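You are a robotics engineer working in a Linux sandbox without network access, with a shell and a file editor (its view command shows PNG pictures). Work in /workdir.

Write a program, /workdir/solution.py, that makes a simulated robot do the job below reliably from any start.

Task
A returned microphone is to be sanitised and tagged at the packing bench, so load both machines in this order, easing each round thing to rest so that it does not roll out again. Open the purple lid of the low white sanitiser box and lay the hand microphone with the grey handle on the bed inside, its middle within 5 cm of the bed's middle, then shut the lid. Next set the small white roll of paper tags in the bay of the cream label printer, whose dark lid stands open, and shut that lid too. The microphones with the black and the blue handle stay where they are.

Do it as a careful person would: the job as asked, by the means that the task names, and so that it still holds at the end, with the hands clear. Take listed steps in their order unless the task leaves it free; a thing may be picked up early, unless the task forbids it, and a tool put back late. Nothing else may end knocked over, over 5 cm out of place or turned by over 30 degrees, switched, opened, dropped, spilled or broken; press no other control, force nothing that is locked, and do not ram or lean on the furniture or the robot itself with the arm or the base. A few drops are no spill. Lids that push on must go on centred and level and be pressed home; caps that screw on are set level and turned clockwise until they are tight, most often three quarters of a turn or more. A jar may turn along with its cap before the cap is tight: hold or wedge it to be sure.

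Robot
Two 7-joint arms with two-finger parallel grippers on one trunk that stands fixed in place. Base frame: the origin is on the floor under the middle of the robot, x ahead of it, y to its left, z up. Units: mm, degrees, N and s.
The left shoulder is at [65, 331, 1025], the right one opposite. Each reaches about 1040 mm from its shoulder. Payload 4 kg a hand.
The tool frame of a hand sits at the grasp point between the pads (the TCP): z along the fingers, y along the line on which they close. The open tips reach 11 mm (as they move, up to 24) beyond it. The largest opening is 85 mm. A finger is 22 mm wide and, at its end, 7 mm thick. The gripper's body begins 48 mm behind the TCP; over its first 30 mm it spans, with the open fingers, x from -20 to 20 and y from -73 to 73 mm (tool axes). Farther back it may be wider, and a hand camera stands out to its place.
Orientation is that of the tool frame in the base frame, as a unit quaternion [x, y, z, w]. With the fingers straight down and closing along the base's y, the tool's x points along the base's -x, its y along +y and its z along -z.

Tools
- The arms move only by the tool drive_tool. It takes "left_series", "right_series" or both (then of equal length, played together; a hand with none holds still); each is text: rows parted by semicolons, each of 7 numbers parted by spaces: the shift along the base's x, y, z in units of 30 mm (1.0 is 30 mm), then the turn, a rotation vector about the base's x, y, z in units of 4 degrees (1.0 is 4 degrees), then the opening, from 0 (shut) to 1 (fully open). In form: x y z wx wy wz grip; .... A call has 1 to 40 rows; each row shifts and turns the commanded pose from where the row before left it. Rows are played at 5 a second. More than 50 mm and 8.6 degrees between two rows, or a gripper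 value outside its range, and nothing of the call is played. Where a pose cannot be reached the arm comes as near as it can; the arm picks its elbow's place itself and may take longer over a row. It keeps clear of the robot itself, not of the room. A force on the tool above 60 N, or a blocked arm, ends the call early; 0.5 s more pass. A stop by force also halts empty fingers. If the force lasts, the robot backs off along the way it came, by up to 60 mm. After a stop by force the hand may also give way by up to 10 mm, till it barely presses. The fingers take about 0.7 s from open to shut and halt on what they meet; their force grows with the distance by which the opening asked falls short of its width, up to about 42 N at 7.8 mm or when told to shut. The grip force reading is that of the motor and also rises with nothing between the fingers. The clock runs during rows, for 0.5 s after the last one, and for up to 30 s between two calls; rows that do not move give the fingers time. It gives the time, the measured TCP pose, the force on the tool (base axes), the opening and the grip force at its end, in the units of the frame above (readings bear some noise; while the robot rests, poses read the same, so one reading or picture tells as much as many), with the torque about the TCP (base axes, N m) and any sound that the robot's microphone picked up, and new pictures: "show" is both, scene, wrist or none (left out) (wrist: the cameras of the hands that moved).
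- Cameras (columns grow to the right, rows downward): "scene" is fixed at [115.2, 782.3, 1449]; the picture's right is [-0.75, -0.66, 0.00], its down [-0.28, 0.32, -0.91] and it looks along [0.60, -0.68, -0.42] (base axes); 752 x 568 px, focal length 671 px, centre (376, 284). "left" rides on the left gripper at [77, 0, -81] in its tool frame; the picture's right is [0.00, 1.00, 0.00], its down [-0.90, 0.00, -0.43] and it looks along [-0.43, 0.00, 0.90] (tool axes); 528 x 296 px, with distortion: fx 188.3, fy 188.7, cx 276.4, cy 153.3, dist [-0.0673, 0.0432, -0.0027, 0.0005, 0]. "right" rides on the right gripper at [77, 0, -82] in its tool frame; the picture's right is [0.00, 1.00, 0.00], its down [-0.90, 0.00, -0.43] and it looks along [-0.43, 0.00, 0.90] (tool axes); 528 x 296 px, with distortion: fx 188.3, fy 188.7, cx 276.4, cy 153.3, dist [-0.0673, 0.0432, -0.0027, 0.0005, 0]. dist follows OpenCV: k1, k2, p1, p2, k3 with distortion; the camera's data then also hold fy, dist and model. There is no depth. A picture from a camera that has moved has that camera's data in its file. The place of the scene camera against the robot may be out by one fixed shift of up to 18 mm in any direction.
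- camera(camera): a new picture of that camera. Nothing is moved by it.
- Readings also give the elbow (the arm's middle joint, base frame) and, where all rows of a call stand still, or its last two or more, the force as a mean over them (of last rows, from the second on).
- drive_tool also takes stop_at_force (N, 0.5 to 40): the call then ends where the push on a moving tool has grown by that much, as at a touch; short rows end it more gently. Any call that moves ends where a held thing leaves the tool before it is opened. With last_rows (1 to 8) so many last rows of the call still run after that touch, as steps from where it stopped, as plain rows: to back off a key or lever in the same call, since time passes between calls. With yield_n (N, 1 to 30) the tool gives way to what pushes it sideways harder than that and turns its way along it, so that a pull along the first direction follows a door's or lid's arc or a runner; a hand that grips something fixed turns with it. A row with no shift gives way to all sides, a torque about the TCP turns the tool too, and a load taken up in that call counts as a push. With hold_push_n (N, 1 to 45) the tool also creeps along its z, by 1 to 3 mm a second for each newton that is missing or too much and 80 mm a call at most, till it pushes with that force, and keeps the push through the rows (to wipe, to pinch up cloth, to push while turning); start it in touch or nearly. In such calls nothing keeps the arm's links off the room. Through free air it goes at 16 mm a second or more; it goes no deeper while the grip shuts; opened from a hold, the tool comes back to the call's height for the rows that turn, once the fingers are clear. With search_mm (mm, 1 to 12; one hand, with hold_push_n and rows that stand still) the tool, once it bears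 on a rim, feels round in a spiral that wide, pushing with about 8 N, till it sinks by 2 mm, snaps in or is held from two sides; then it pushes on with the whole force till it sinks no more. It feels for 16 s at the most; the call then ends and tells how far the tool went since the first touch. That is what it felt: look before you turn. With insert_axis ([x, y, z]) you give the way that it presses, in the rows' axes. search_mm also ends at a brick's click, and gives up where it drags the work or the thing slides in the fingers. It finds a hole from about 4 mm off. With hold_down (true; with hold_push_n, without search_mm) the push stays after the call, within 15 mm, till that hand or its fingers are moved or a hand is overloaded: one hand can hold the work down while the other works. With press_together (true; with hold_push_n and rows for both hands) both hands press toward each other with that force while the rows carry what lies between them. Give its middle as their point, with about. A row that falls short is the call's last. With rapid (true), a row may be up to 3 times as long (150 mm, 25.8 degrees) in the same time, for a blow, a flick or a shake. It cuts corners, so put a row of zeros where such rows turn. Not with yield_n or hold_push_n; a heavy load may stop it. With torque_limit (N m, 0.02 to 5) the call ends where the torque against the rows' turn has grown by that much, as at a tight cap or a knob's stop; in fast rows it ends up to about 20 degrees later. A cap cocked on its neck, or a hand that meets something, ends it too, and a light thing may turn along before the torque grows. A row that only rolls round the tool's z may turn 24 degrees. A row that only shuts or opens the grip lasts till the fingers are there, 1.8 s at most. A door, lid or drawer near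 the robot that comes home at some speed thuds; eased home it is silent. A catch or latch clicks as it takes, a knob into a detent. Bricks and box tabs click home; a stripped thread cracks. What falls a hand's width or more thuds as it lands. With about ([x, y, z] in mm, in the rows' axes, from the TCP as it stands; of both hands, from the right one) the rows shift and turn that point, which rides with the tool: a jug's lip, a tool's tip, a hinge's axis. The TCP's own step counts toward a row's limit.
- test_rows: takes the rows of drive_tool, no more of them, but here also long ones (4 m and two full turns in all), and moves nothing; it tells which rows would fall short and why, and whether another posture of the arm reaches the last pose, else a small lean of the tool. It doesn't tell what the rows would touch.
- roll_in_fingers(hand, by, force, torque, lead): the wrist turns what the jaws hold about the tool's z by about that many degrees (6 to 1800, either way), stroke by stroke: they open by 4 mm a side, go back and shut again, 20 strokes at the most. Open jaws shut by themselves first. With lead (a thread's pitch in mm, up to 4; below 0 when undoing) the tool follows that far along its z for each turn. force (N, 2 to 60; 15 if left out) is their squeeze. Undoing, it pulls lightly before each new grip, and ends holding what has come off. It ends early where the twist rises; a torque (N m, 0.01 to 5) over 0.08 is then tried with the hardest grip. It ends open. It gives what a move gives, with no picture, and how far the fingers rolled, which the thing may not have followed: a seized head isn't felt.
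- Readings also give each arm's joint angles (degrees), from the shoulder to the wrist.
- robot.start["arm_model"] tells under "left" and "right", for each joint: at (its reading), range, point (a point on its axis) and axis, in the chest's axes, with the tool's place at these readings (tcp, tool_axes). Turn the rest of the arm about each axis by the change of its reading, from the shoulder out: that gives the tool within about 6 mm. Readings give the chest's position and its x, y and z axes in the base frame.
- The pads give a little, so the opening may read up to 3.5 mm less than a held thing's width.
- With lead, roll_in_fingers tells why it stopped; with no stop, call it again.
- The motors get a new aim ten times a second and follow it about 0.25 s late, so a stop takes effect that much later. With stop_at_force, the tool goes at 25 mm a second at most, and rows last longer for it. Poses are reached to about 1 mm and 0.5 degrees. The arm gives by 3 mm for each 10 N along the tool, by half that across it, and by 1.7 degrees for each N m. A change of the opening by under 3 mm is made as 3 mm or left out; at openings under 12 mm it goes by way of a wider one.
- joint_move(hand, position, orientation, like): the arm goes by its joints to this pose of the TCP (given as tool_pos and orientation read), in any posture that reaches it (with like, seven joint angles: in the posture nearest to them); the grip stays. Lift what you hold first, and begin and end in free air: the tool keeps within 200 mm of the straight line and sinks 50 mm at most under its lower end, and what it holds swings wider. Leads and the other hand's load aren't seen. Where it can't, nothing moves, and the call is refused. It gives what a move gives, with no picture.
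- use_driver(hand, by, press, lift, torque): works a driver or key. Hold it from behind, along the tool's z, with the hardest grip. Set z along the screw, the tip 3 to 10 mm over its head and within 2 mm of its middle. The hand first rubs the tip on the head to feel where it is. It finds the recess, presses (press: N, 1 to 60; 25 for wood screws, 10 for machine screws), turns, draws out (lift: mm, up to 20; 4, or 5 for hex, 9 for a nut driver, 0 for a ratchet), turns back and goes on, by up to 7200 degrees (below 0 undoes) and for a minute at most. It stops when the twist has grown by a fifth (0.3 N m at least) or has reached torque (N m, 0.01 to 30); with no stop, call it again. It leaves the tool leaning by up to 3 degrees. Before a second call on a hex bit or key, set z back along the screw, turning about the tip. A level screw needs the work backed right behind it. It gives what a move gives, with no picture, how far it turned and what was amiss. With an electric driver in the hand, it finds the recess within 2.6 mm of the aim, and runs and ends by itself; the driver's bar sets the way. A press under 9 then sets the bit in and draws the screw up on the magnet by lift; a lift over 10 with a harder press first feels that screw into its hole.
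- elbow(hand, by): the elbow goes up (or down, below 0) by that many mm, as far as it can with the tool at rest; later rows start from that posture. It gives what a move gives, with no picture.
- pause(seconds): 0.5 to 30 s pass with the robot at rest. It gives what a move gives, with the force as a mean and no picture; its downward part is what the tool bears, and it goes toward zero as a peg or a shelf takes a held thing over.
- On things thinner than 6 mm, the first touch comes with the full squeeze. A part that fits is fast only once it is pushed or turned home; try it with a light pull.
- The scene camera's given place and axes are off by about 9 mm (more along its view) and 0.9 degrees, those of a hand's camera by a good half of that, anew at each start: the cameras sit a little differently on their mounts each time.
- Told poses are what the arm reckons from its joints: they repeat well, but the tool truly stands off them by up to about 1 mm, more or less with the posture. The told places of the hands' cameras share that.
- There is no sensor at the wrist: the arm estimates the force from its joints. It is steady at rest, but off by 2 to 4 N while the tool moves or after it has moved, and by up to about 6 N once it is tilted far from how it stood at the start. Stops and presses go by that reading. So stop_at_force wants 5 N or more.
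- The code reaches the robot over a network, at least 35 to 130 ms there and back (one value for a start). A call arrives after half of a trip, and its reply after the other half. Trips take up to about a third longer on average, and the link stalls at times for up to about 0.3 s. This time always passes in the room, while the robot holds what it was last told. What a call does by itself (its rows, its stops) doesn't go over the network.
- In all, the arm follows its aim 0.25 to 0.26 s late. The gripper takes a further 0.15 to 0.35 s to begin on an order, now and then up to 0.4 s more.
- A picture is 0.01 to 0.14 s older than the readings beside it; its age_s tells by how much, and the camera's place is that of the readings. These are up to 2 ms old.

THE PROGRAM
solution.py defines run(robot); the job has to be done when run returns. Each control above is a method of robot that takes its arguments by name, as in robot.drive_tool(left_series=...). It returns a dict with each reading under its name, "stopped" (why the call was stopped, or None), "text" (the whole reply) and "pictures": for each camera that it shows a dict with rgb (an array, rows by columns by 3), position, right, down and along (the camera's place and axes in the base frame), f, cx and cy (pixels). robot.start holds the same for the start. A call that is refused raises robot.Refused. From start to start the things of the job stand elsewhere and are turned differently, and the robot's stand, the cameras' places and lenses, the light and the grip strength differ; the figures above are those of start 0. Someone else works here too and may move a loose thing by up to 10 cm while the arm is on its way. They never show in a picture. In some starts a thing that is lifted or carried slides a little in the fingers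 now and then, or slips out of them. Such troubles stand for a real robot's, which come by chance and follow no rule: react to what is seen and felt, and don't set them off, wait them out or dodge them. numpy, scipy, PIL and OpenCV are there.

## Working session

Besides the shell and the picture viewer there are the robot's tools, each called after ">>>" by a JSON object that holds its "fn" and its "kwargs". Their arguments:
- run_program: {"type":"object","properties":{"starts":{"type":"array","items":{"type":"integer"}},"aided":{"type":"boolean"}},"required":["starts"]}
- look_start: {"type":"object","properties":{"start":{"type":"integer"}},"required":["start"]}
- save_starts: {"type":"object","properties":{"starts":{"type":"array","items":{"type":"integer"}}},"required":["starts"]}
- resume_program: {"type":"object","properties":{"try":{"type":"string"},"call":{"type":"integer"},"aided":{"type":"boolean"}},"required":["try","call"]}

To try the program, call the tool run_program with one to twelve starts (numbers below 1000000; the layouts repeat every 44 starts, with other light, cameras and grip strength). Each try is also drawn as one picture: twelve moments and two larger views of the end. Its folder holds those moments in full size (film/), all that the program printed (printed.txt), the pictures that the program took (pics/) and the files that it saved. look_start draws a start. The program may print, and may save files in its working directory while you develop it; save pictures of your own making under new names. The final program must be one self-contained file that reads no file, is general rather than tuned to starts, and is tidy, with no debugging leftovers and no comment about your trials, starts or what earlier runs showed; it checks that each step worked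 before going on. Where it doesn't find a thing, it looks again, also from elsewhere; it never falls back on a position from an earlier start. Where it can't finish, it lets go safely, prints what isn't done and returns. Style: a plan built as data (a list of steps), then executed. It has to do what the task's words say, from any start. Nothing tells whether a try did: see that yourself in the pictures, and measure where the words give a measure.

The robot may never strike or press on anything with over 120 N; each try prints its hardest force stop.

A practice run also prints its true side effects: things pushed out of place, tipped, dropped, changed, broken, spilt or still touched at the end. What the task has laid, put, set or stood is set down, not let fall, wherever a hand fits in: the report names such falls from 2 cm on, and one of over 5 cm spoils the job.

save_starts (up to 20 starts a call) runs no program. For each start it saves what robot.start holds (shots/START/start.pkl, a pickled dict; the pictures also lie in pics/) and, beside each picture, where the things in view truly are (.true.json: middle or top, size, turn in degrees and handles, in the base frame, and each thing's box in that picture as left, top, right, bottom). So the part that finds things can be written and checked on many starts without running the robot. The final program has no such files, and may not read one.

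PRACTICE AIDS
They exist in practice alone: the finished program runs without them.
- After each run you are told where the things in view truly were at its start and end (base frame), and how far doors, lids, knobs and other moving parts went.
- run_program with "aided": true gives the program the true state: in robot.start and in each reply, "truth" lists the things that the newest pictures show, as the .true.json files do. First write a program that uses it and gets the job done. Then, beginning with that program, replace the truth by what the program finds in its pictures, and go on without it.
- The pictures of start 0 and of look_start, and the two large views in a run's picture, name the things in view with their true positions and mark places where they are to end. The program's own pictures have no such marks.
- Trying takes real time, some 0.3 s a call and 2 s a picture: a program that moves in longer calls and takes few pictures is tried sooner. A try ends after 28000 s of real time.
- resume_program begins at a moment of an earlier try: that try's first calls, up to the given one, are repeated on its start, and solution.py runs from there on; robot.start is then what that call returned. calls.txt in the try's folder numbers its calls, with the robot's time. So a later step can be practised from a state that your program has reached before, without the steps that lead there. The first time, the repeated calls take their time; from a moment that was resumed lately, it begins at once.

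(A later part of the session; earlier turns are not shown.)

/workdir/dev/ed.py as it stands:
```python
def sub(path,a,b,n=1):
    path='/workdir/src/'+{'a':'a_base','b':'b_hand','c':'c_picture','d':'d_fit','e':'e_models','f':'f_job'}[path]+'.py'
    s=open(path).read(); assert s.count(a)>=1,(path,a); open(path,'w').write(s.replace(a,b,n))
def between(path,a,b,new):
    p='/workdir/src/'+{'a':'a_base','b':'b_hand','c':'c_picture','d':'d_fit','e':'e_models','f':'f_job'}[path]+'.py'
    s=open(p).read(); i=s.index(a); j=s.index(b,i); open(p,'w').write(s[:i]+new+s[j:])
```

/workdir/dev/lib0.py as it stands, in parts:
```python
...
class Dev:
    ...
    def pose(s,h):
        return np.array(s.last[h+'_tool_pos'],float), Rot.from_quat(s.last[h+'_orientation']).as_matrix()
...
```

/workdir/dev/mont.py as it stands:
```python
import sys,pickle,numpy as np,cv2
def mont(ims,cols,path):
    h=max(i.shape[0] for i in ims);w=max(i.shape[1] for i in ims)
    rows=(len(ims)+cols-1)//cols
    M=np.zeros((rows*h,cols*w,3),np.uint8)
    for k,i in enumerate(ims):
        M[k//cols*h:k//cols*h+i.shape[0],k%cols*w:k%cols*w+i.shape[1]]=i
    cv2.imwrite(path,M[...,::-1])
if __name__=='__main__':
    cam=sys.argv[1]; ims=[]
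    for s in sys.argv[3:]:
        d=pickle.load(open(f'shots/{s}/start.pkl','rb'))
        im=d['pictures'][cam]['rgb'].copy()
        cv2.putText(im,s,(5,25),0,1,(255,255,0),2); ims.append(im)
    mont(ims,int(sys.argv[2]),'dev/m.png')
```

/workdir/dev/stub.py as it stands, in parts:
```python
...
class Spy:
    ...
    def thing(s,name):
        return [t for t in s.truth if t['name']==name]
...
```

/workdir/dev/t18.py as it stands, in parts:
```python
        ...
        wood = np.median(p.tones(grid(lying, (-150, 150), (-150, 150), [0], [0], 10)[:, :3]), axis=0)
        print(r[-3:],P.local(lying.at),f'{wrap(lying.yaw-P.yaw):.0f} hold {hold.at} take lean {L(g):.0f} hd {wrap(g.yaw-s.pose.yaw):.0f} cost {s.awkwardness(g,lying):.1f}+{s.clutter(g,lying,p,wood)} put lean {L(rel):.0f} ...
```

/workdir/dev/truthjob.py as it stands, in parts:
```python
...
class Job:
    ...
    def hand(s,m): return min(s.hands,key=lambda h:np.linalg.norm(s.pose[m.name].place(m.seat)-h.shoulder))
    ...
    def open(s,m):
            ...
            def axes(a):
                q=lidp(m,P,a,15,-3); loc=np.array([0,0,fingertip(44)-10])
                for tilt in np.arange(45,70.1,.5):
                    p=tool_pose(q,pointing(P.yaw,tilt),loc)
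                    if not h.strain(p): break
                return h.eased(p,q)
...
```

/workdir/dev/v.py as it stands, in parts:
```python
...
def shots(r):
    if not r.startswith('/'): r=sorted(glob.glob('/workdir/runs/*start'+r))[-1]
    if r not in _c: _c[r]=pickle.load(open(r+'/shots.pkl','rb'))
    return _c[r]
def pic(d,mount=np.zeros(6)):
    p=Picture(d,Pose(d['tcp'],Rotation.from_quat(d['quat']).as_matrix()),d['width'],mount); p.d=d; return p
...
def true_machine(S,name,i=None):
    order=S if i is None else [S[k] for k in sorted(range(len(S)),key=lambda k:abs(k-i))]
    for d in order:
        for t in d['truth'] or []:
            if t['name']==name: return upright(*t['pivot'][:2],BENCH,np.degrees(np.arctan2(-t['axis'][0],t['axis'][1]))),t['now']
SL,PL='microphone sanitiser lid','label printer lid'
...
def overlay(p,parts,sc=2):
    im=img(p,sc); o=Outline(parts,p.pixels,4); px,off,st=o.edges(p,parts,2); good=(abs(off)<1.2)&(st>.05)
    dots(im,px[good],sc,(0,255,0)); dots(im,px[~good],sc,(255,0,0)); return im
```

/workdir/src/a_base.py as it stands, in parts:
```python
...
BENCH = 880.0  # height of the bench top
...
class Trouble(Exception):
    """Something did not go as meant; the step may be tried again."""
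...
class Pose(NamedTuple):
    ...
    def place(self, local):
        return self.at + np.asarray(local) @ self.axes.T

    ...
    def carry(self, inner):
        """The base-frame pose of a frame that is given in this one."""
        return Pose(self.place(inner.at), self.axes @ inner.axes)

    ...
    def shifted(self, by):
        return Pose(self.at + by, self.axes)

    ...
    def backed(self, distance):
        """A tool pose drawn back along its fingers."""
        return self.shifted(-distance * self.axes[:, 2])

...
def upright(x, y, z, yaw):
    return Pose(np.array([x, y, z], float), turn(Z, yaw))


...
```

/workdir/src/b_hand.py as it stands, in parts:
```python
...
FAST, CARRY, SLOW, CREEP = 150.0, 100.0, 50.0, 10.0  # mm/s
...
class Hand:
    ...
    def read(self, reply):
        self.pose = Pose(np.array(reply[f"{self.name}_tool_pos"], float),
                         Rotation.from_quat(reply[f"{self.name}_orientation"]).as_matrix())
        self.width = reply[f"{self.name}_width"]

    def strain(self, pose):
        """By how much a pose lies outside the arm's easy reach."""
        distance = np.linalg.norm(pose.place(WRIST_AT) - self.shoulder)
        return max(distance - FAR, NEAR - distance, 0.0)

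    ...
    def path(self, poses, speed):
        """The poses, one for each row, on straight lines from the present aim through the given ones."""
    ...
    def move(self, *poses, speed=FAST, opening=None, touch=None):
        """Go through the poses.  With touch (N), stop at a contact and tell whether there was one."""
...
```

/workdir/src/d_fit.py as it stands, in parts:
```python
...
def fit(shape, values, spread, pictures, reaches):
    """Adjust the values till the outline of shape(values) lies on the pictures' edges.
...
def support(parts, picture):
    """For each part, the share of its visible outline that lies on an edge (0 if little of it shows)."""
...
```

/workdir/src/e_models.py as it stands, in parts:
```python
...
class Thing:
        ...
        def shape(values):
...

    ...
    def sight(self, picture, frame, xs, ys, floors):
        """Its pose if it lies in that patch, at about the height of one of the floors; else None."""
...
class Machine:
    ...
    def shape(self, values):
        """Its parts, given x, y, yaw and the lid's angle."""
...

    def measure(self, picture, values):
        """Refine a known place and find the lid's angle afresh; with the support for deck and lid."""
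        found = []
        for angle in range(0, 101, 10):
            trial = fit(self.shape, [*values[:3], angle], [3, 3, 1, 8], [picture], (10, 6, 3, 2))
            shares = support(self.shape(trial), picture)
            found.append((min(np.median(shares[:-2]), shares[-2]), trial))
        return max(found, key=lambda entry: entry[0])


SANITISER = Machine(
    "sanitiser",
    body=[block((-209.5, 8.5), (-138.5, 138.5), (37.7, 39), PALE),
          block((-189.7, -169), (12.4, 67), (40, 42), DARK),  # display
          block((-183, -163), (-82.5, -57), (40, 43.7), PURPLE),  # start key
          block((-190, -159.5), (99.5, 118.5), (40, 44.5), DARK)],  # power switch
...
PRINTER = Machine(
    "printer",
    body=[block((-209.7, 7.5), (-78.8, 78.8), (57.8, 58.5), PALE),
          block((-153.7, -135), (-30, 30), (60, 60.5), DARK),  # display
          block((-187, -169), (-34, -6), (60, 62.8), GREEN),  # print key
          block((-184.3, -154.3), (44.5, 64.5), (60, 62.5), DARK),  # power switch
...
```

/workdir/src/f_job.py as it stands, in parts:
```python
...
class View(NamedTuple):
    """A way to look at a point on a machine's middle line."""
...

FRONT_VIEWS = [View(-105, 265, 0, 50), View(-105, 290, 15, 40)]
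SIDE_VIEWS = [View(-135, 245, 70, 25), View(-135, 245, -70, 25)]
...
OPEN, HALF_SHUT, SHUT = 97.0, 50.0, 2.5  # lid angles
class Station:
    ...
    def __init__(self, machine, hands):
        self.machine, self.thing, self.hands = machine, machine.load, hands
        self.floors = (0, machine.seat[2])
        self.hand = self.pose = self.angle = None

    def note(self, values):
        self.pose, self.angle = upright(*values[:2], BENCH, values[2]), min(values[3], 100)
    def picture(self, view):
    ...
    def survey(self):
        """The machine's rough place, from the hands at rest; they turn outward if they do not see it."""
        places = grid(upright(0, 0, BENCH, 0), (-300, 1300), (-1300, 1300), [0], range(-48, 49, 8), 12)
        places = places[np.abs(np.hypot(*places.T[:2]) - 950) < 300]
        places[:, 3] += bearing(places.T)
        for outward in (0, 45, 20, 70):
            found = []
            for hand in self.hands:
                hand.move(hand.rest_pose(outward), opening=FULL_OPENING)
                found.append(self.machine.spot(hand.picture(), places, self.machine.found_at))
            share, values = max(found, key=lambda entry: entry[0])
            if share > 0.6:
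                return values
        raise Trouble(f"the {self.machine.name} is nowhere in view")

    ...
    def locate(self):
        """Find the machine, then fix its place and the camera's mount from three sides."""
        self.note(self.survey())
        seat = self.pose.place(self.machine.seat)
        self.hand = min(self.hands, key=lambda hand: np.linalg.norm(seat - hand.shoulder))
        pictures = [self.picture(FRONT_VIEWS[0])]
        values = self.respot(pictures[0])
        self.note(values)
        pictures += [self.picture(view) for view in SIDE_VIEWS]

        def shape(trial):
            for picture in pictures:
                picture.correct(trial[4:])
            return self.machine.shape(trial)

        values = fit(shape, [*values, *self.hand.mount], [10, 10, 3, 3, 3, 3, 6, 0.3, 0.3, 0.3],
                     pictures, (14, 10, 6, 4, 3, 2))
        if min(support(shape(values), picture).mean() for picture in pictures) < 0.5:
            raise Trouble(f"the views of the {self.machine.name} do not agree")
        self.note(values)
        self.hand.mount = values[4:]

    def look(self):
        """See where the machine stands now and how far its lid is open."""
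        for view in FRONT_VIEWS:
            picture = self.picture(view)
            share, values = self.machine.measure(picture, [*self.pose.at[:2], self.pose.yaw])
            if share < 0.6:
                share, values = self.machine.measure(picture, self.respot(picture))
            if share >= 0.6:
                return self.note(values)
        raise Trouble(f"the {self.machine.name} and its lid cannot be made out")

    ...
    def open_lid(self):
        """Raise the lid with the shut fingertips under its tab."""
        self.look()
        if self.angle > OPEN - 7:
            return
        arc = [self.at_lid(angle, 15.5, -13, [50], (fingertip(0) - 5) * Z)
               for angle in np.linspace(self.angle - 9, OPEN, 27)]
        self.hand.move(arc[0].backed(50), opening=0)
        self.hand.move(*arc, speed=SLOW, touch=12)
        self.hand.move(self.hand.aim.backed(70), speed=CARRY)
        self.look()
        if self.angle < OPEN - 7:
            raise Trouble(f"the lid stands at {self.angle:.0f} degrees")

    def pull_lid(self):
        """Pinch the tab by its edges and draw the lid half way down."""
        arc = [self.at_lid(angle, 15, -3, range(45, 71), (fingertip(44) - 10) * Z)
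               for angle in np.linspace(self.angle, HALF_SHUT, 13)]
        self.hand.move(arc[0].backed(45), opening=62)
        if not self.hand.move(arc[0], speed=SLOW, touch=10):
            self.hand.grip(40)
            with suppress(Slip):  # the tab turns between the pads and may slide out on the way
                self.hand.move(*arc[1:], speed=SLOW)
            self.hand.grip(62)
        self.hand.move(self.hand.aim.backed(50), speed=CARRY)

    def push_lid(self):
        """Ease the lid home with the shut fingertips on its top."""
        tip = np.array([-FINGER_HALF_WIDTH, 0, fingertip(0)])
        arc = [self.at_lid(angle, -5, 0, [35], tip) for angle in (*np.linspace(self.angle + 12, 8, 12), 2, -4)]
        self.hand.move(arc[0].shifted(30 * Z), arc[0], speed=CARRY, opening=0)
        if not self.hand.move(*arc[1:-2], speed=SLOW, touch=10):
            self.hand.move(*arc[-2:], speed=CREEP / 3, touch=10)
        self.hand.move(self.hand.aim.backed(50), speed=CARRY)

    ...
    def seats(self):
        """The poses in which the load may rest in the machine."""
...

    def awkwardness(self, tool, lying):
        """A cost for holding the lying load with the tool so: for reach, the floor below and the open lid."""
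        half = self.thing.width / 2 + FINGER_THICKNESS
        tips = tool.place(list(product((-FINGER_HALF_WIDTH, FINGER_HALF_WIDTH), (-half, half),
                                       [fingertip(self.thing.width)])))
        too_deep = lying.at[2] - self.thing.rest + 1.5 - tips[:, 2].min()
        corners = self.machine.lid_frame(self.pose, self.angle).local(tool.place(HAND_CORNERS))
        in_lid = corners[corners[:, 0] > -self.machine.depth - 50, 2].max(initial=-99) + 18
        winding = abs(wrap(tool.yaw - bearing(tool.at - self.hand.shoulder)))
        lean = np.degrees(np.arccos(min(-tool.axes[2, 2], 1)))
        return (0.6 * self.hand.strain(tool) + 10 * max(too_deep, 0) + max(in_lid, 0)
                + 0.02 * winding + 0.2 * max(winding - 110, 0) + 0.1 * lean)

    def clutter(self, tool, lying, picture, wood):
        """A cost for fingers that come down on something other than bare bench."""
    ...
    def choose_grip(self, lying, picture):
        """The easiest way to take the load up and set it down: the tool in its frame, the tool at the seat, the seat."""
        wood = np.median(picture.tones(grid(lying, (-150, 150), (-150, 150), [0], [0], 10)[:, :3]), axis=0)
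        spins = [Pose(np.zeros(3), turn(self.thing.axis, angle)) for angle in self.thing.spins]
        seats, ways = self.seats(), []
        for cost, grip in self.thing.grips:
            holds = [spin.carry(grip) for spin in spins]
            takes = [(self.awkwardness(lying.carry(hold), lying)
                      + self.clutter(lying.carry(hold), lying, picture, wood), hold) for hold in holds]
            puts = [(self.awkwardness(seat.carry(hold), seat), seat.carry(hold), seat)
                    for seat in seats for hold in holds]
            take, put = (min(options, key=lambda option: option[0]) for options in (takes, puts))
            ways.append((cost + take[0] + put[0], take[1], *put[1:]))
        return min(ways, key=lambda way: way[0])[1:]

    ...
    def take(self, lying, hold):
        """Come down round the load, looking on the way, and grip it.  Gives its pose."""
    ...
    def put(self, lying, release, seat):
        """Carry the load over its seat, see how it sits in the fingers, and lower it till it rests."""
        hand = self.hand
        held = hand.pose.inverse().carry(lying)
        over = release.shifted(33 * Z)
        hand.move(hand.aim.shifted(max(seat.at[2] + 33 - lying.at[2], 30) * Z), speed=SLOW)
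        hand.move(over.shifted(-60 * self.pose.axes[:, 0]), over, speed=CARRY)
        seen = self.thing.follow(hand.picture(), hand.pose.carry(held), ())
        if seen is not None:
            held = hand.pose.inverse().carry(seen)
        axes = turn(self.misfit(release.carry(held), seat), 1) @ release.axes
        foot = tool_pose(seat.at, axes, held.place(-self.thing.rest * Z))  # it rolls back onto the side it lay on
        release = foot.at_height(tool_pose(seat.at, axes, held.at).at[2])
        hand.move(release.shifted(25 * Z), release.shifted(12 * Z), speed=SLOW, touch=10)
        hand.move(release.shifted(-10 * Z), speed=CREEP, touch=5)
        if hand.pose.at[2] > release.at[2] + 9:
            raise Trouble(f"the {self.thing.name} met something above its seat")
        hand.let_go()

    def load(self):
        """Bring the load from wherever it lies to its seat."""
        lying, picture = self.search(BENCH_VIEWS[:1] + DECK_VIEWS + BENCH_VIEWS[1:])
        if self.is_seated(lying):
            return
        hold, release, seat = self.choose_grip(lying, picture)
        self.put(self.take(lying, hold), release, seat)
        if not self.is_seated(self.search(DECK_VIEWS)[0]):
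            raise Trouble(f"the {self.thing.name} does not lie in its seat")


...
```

```bash
cd /workdir; short(){ sed 's/ j [-0-9 ]*el [-0-9 ]*//' | cut -c1-${1:-200}; }; for s in 90 95 99; do grep push_lid runs/011_start$s/log.txt | short 170; done; grep -n "pic" runs/011_start101/log.txt | grep -E "lid" | cut -d' ' -f3- | tr '\n' ';'; grep -B1 "measure.* 0\.[67]" runs/011_start9[78]/log.txt | cut -c1-120
```

```text
#70 t169 ld shut_lid.push_lid p 918.3 409.2 1077.9 F 0 -3 3 w 0.0 29
#71 t174 ld shut_lid.push_lid p 827.6 409.7 1025.1 F 2 -2 3 w 0.0 29
#72 t182 ld shut_lid.push_lid p 817.6 409.6 1009.8 F 4 -2 9 w 0.0 26
#73 t183 ld shut_lid.push_lid p 817.5 409.6 1009.8 F 5 -2 10 w 0.0 26
#74 t185 ld shut_lid.push_lid p 785.8 409.7 1042.0 F 2 -4 0 w 0.0 29
#132 t291 rd shut_lid.push_lid p 917.2 -131.5 1069.4 F 1 2 0 w 0.0 28
#133 t295 rd shut_lid.push_lid p 857.1 -130.0 1023.6 F -2 1 -1 w 0.0 27
#134 t302 rd shut_lid.push_lid p 850.2 -129.7 1011.0 F 1 1 7 w 0.0 26{'heard': 'thud'}
#135 t303 rd shut_lid.push_lid p 819.2 -129.6 1043.1 F 1 1 -2 w 0.0 27
#48 t122 ld shut_lid.push_lid p 920.6 410.2 1078.4 F -2 -1 2 w 0.0 16
#49 t127 ld shut_lid.push_lid p 831.5 409.9 1025.7 F -1 -1 2 w 0.0 16
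#50 t136 ld shut_lid.push_lid p 821.4 410.4 1010.7 F 0 -1 8 w 0.0 10
#51 t137 ld shut_lid.push_lid p 820.5 410.5 1010.6 F 2 -0 8 w 0.0 10
#52 t138 ld shut_lid.push_lid p 789.1 410.4 1042.9 F 0 -0 2 w 0.0 16
#95 t217 rd shut_lid.push_lid p 914.7 -130.6 1070.7 F 1 2 1 w 0.0 16
#96 t221 rd shut_lid.push_lid p 855.8 -128.6 1024.7 F 2 2 1 w 0.0 16
#97 t228 rd shut_lid.push_lid p 849.1 -129.1 1011.4 F 4 2 8 w 0.0 10{'heard': 'thud'}
#98 t230 rd shut_lid.push_lid p 818.5 -129.2 1044.0 F 1 0 1 w 0.0 16
#48 t122 ld shut_lid.push_lid p 920.7 408.8 1076.7 F 1 0 3 w 0.0 27
#49 t127 ld shut_lid.push_lid p 830.5 409.6 1024.2 F 0 -1 3 w 0.0 28
#50 t135 ld shut_lid.push_lid p 821.0 409.9 1009.8 F 4 -0 10 w 0.0 24
#51 t136 ld shut_lid.push_lid p 820.6 409.9 1009.8 F 5 -1 10 w 0.0 24
#52 t138 ld shut_lid.push_lid p 788.8 409.6 1041.8 F 1 -2 3 w 0.0 27
#95 t215 rd shut_lid.push_lid p 914.2 -131.7 1069.9 F -0 0 2 w 0.0 27
#96 t219 rd shut_lid.push_lid p 853.2 -130.3 1024.2 F -0 0 2 w 0.0 27
#97 t226 rd shut_lid.push_lid p 846.4 -130.2 1010.3 F 3 -0 8 w 0.0 24
#98 t228 rd shut_lid.push_lid p 816.5 -130.4 1043.5 F -0 -2 1 w 0.0 27
5 left open_lid.look;6 left open_lid.look;17 left shut_lid.look;18 left shut_lid.look;19 left shut_lid.look;20 left open_lid.look;21 left open_lid.look;22 left open_lid.look;23 left open_lid.look;26 left shut_lid.look;27 left shut_lid.look;28 left shut_lid.look;34 right open_lid.look;40 right shut_lid.look;41 right shut_lid.look;42 right shut_lid.look;runs/011_start97/log.txt-#14 pic 5 left open_lid.look
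runs/011_start97/log.txt:   measure sanitiser 0.97 940.7 410.7 -0.1 -0.2 ERR 0.7 0.7 -0.1 -0.2 cpu 0.6
--
runs/011_start97/log.txt-#20 pic 6 left open_lid.look
runs/011_start97/log.txt:   measure sanitiser 0.92 940.6 410.4 -0.0 96.7 ERR 0.6 0.4 -0.0 -0.3 cpu 0.5
--
runs/011_start97/log.txt-#39 pic 12 left shut_lid.look
runs/011_start97/log.txt:   measure sanitiser 0.94 940.4 410.6 -0.0 96.9 ERR 0.4 0.6 -0.0 -0.3 cpu 0.6
--
runs/011_start97/log.txt-#47 pic 13 left shut_lid.look
runs/011_start97/log.txt:   measure sanitiser 0.67 940.9 410.7 0.0 45.2 ERR 0.9 0.7 0.0 0.1 cpu 0.6
--
runs/011_start97/log.txt-#54 pic 14 left shut_lid.look
runs/011_start97/log.txt:   measure sanitiser 0.97 940.6 410.5 -0.0 -0.2 ERR 0.6 0.5 -0.0 -0.2 cpu 0.6
--
runs/011_start97/log.txt-#67 pic 20 right open_lid.look
runs/011_start97/log.txt:   measure printer 0.95 949.0 -129.9 0.7 100.5 ERR -1.0 0.1 0.7 0.5 cpu 0.7
--
runs/011_start97/log.txt-#86 pic 26 right shut_lid.look
runs/011_start97/log.txt:   measure printer 0.86 948.8 -129.5 0.8 100.6 ERR -1.2 0.5 0.8 0.6 cpu 0.6
--
runs/011_start97/log.txt-#94 pic 27 right shut_lid.look
runs/011_start97/log.txt:   measure printer 0.90 949.0 -129.4 0.9 42.6 ERR -1.0 0.6 0.9 0.2 cpu 0.6
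--
runs/011_start97/log.txt-#100 pic 28 right shut_lid.look
runs/011_start97/log.txt:   measure printer 1.00 948.9 -129.7 0.8 0.0 ERR -1.1 0.3 0.8 0.0 cpu 0.6
--
runs/011_start98/log.txt-#20 pic 6 left open_lid.look
runs/011_start98/log.txt:   measure sanitiser 0.92 942.1 412.4 0.3 96.6 ERR 2.1 2.4 0.3 -0.9 cpu 0.6
--
runs/011_start98/log.txt-#47 pic 13 left shut_lid.look
runs/011_start98/log.txt:   measure sanitiser 0.60 941.8 412.1 0.3 45.7 ERR 1.8 2.1 0.3 0.4 cpu 0.6
--
runs/011_start98/log.txt-#102 pic 29 right shut_lid.look
runs/011_start98/log.txt:   measure printer 0.87 950.0 -129.9 -0.1 99.9 ERR -0.0 0.1 -0.1 -0.1 cpu 0.6
--
runs/011_start98/log.txt-#110 pic 30 right shut_lid.look
runs/011_start98/log.txt:   measure printer 0.84 949.9 -130.3 -0.1 40.9 ERR -0.1 -0.3 -0.1 0.1 cpu 0.6
--
runs/011_start98/log.txt-#116 pic 31 right shut_lid.look
runs/011_start98/log.txt:   measure printer 0.86 949.6 -130.3 -0.2 -0.1 ERR -0.4 -0.3 -0.2 -0.1 cpu 0.6
```

```bash
cd /workdir; cat >> dev/v.py <<'E'
def npic(d): return pic(d,d['mount'])
def NEW(pat='01*'): return [r for r in sorted(glob.glob('/workdir/runs/'+pat)) if os.path.exists(r+'/shots.pkl')]
def station_values(d):
    at,yaw,angle=d['station']; return np.array([*at[:2],yaw,angle])
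E
cat > dev/t20.py <<'E'
exec(open('dev/v.py').read())
ims=[]
for r,i in(('101',18),('101',19),('98',13),('97',13),('101',22),('93',None)):
    S=shots(r)
    if i is None: i=[k for k,d in enumerate(S) if d['tag']=='open_lid.look'][-1]
    d=S[i]; m,n=(SANITISER,SL) if d['machine']=='sanitiser' else (PRINTER,PL); p=npic(d); v=station_values(d); v[3]=true_machine([d],n)[1]
    print(r,i,v,support(m.shape(v),p)*100); ims.append(overlay(p,m.shape(v),3)[0:560,330:1330])
mont(ims,2,'dev/m.png')
E
python dev/t20.py
```

```text
101 18 [940.9 459.7   0.5  43.2] [100.  100.   93.8   0.   81.8  59.3]
101 19 [940.9 459.7   0.5  43.2] [100.  100.  100.  100.   56.7   3.8]
98 13 [941.9 412.3   0.3  45.3] [100.  100.  100.    0.   43.6 100. ]
97 13 [940.4 410.6  -0.   45.1] [100. 100. 100.   0.  60. 100.]
101 22 [940.9 459.7   0.5  43.2] [100.  100.  100.    0.   67.3  48.1]
93 22 [796.1 548.1  45.5 100. ] [ 84.8  93.1  78.9 100.   95.9  60.4  27.3]
```

View /workdir/dev/m.png

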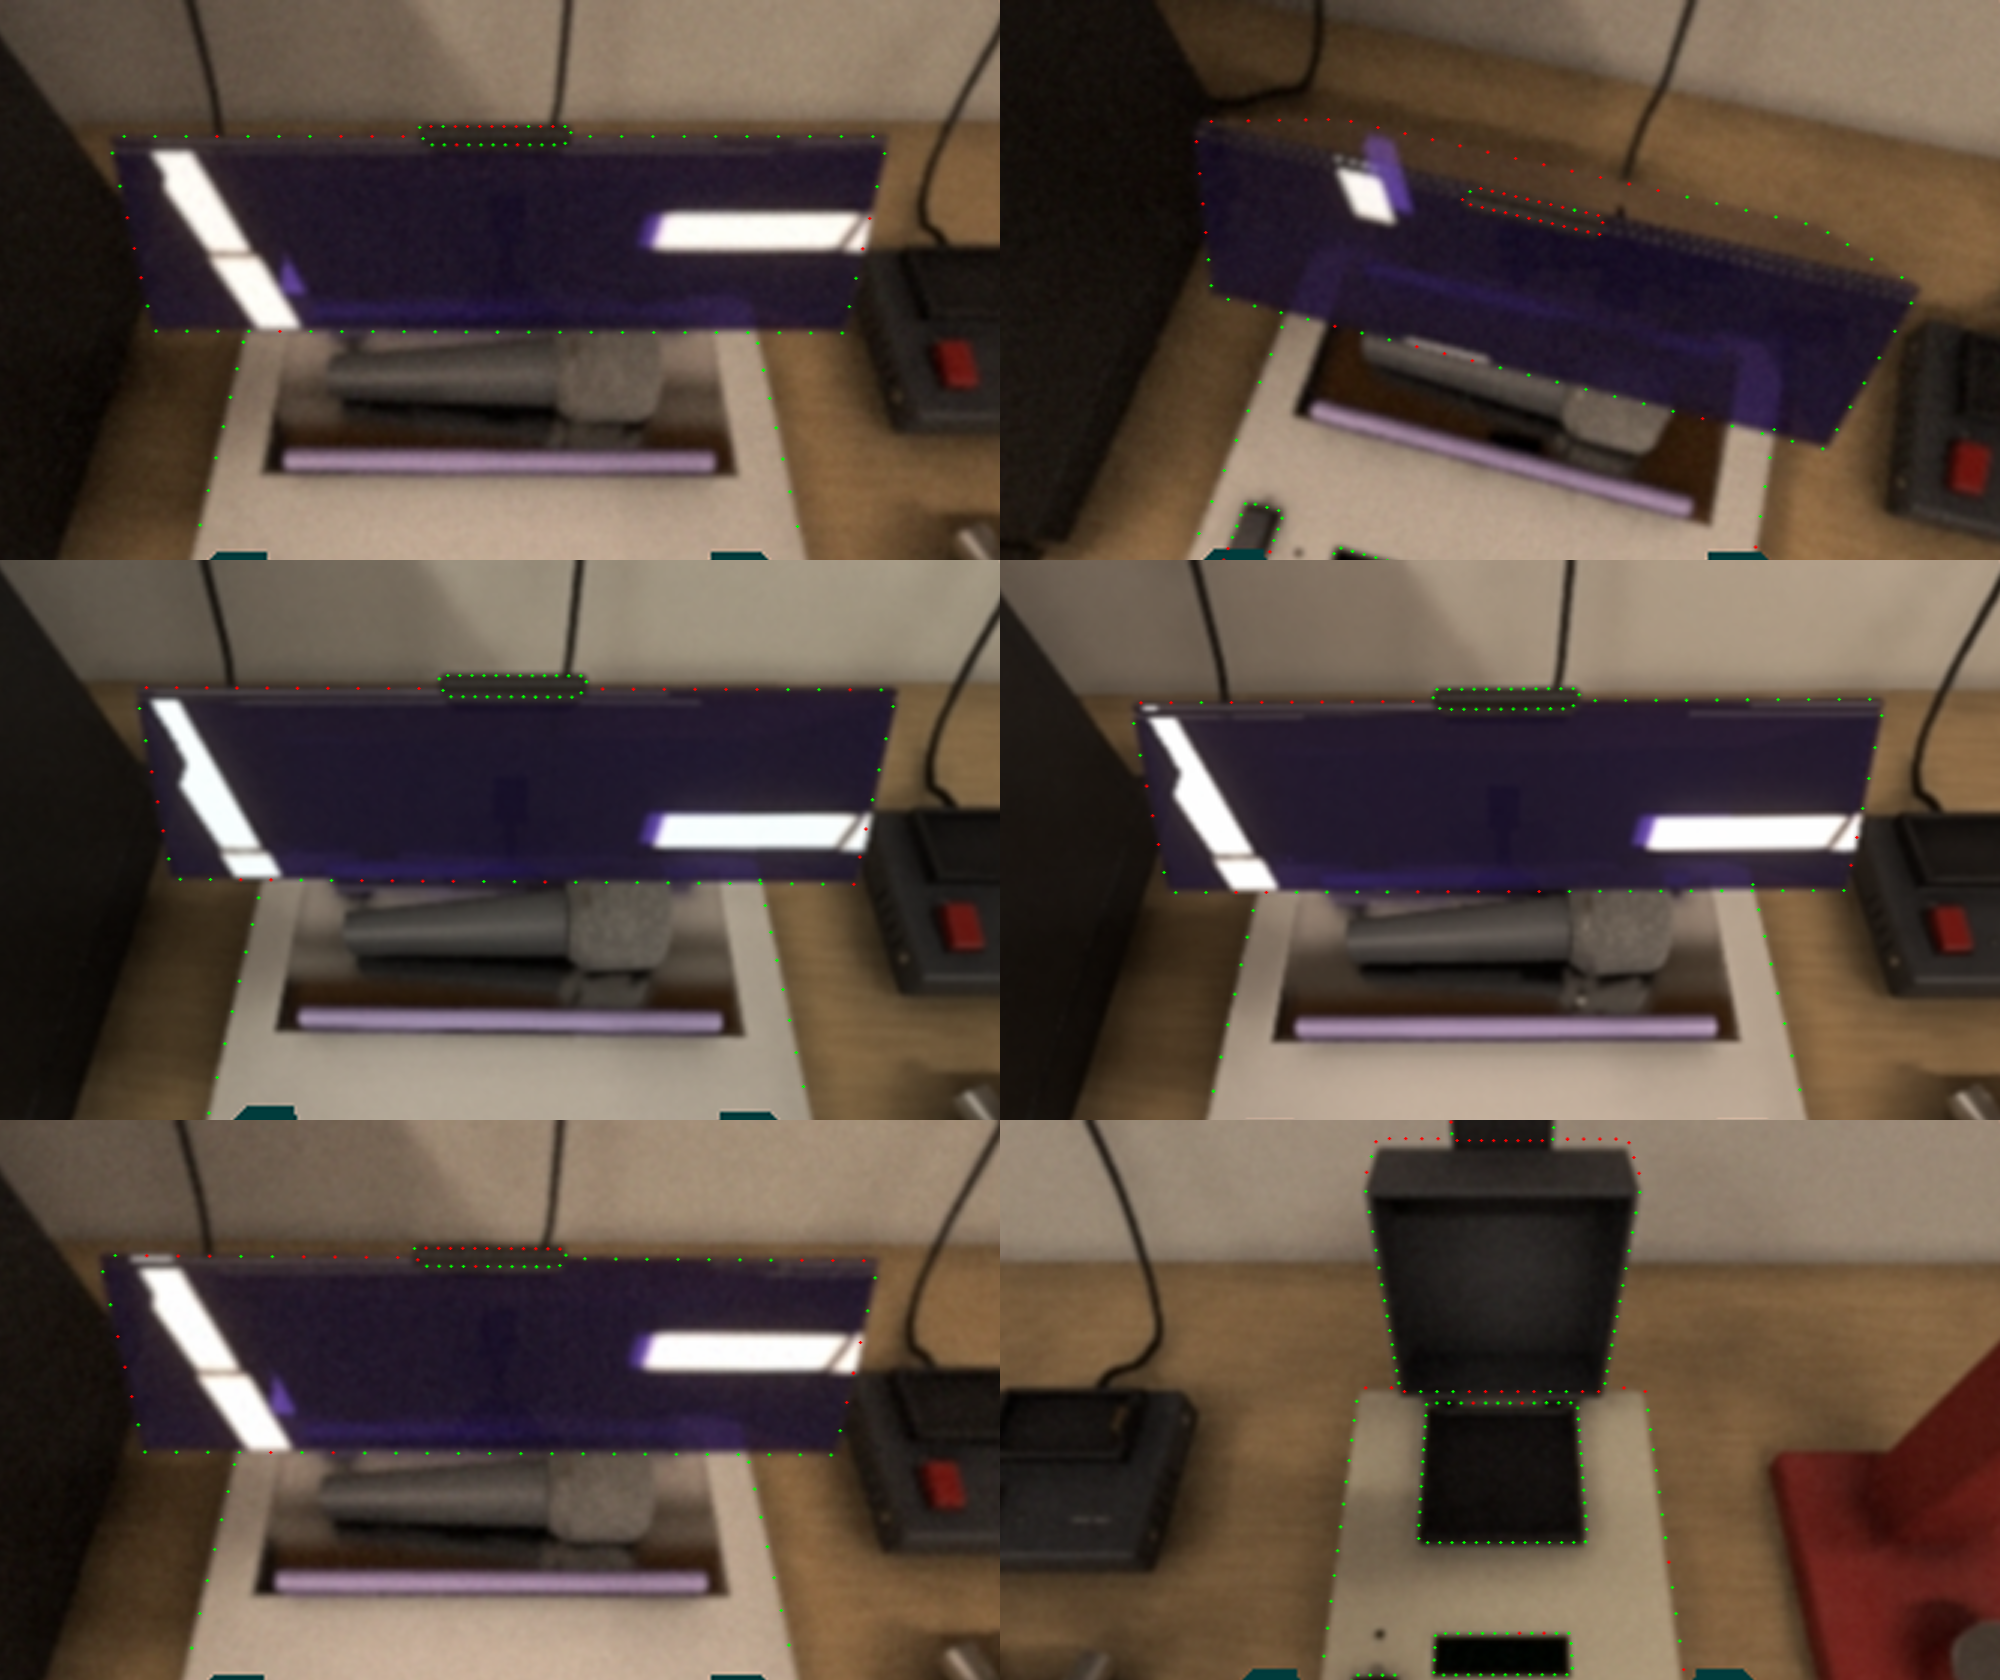

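```bash
cd /workdir; python - <<'E'
exec(open('dev/ed.py').read())
between('e','    def measure(','SANITISER = ','''    def measure(self, picture, values):
        """Refine a known place and find the lid's angle afresh; with the support for deck and lid."""
        found = []
        for angle in range(0, 101, 3):
            trial = fit(self.shape, [*values[:3], angle], [3, 3, 1, 3], [picture], (5, 3, 2))
            *body, shell, tab = support(self.shape(trial), picture)
            found.append((min(np.median(body) + 0.3, shell + 0.3 * tab), trial))
        return max(found, key=lambda entry: entry[0])


''')
sub('f','View(-105, 290, 15, 40)','View(-105, 265, 0, 62)')
sub('f','(0, 45, 20, 70)','(0, 45, 20, -20)')
sub('f','''                return self.note(values)
''','''                self.note(values)
                return picture
''')
sub('f','and how far its lid is open."""','and how far its lid is open.  Gives the picture."""')
sub('f','''8, 12), 2, -4)]''','''8, 12), 4, -4)]''')
between('f','        if not self.hand.move(*arc[1:-2]','        self.hand.move(self.hand.aim.backed(50)','''        for poses, speed in (arc[1:-2], SLOW), (arc[-2:-1], CREEP), (arc[-1:], CREEP / 5):
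            if self.hand.move(*poses, speed=speed, touch=10):
                break
''')
sub('f','''            self.look()
            if self.angle < SHUT:''','''            stray = self.thing.sight(self.look(), self.pose, (-260, 0), (-200, 201), self.floors)
            if stray is not None and np.linalg.norm(stray.at - self.seats()[0].at) > 45:
                raise Trouble(f"the {self.thing.name} has left its seat")
            if self.angle < SHUT:''')
sub('f','def awkwardness(self, tool, lying):','def awkwardness(self, tool, lying, rise):')
sub('f','''with the tool so: for reach, the floor below and the open lid."""''','''so, and raising it: for reach, the floor and the open lid."""''')
sub('f','''        return (0.6 * self.hand.strain(tool) + 10''','''        strain = max(self.hand.strain(tool), self.hand.strain(tool.shifted(rise * Z)))
        return (0.6 * strain + 10''')
sub('f','''            takes = [(self.awkwardness(lying.carry(hold), lying)
                      + self.clutter(lying.carry(hold), lying, picture, wood), hold) for hold in holds]
            puts = [(self.awkwardness(seat.carry(hold), seat), seat''','''            takes = [(self.awkwardness(lying.carry(hold), lying, 75)
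                      + self.clutter(lying.carry(hold), lying, picture, wood)
                      + 2 * sum(np.trace(old.axes.T @ hold.axes) > 2.97 for old in self.tried), hold) for hold in holds]
            puts = [(self.awkwardness(seat.carry(hold), seat, 10), seat''')
sub('f','''        self.hand = self.pose = self.angle = None
''','''        self.hand = self.pose = self.angle = None
        self.tried = []  # holds on the load; one that has failed is less welcome the next time
''')
sub('f','''        self.put(self.take(''','''        self.tried.append(hold)
        self.put(self.take(''')
sub('f','''        hand.move(release.shifted(25 * Z), release.shifted(12 * Z), speed=SLOW, touch=10)
        hand.move(release.shifted(-10 * Z), speed=CREEP, touch=5)
        if hand.pose.at[2] > release.at[2] + 9:''','''        hand.move(release.shifted(28 * Z), release.shifted(18 * Z), speed=SLOW, touch=10)
        hand.move(release.shifted(-15 * Z), speed=CREEP, touch=5)
        if hand.pose.at[2] > release.at[2] + 14:''')
E
sed -i 's/s.awkwardness(g,lying)/s.awkwardness(g,lying,75)/; s/s.awkwardness(rel,seat)/s.awkwardness(rel,seat,10)/' dev/spy.py dev/t18.py
cat > dev/t21.py <<'E'
exec(open('dev/v.py').read())
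for r in NEW(sys.argv[1]):
    S=shots(r); out=[]
    for d in S:
        if not d['tag'].endswith('look'): continue
        m,n=(SANITISER,SL) if d['machine']=='sanitiser' else (PRINTER,PL); p=npic(d); v=station_values(d); a=true_machine([d],n)[1]; t=time.time()
        s,u=m.measure(p,v); dt=time.time()-t; txt=f'{a:.0f}:{u[3]-a:.1f}/{s:.2f}'
        if d['tag'].startswith('shut') and a<80:
            P=upright(*v[:2],BENCH,v[2]); q=m.load.sight(p,P,(-260,0),(-200,201),(0,m.seat[2]))
            if q is not None: txt+=' S%.0f'%np.linalg.norm(q.at-P.place(m.seat+m.load.rest*Z))
        out.append(txt)
    print(r.split('start')[-1],'%.1f'%dt,' '.join(out),flush=True)
E
python dev/t21.py 010* > /tmp/a.txt & python dev/t21.py '011*start10*'  >/tmp/b.txt; python dev/t21.py '011*start9*'; wait; cat /tmp/a.txt /tmp/b.txt
```

```text
90 1.5 -0:-0.4/1.29 96:-0.1/0.94 97:-0.3/0.99 45:0.3/1.05 -0:-0.2/1.29 100:0.9/1.24 100:1.1/1.14 42:-0.2/1.12 -0:-0.3/1.30
92 1.4 -0:-0.2/1.27 97:-0.4/0.95 97:-0.7/0.92 45:0.0/1.05 S4 -0:-0.2/1.23 100:0.2/1.28 100:1.0/1.19 45:0.0/1.05 S3 -0:-0.1/1.30
94 1.3 -0:-0.1/1.19 96:-1.7/0.92 96:-0.6/0.94 46:0.0/1.03 S1 -0:0.0/1.21 100:0.2/0.91 100:0.4/0.92 42:-0.1/1.13 -0:-0.2/1.30
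95 1.4 -0:-0.1/1.30 98:-0.8/0.97 98:-1.0/0.90 45:0.3/1.14 -0:0.1/1.30 100:0.6/1.26 100:0.5/1.20 41:0.0/1.14 -0:-0.2/1.30
96 1.4 -0:-0.1/1.17 97:-0.6/0.92 97:-0.2/0.95 47:-0.1/1.05 S3 -0:-1.1/1.22 100:2.1/1.27 100:1.7/1.20 46:-0.3/1.23 -0:-0.3/1.28
97 1.5 -0:-0.2/1.27 97:-0.8/0.92 97:-0.4/0.95 45:0.1/0.97 S1 -0:-0.2/1.27 100:-0.3/0.98 100:0.3/0.88 42:0.2/1.18 -0:0.0/1.30
98 1.2 -0:0.2/1.24 98:-1.0/0.92 98:-1.1/0.92 45:0.4/0.88 S2 -0:0.1/1.18 100:-0.2/1.24 100:-0.6/1.14 41:0.1/1.13 -0:0.8/1.19
99 1.5 -0:-0.2/1.21 97:-0.8/0.92 97:-0.9/0.92 46:0.1/1.03 S6 -0:0.0/1.20 100:1.5/1.27 100:0.8/1.22 42:-0.1/1.17 -0:-0.1/1.30
89 1.5 -0:0.2/1.19 97:-0.3/0.95 97:-0.7/0.92 46:-0.0/1.15 S0 -0:0.1/1.17 100:-0.4/1.28 100:-0.2/1.22 42:0.1/1.21 -0:0.1/1.30
91 1.4 -0:-0.2/1.16 97:-1.5/0.92 97:-1.0/0.90 46:-0.1/1.11 S2 -0:-0.1/1.24 100:-1.2/1.26 100:-1.0/1.17 45:0.2/1.09 S2 -0:-0.2/1.28
93 1.3 -0:0.2/1.26 99:-1.2/0.90 99:-1.0/0.89 46:0.1/1.06 S1 -0:-0.1/1.24 100:2.5/0.79 100:2.8/0.80 48:-1.0/1.22 -0:-0.9/1.21
100 1.5 -0:-0.2/1.28 96:0.3/1.10 97:-0.3/0.95 45:0.1/1.09 S3 -0:-0.3/1.26 100:1.5/1.26 100:-0.1/1.17 40:0.1/1.17 -0:0.1/1.30
101 1.3 -0:-0.0/1.27 97:-0.6/0.89 97:-0.8/0.92 43:0.4/1.08 S6 43:0.5/0.81 43:0.3/1.11 43:0.6/0.83 43:0.5/1.08 97:-0.6/0.89 97:-0.8/0.89 46:0.1/1.14 S9 -0:-0.3/1.27 100:0.3/1.28 100:0.2/1.20 41:0.0/1.17 -0:-0.2/1.30
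```

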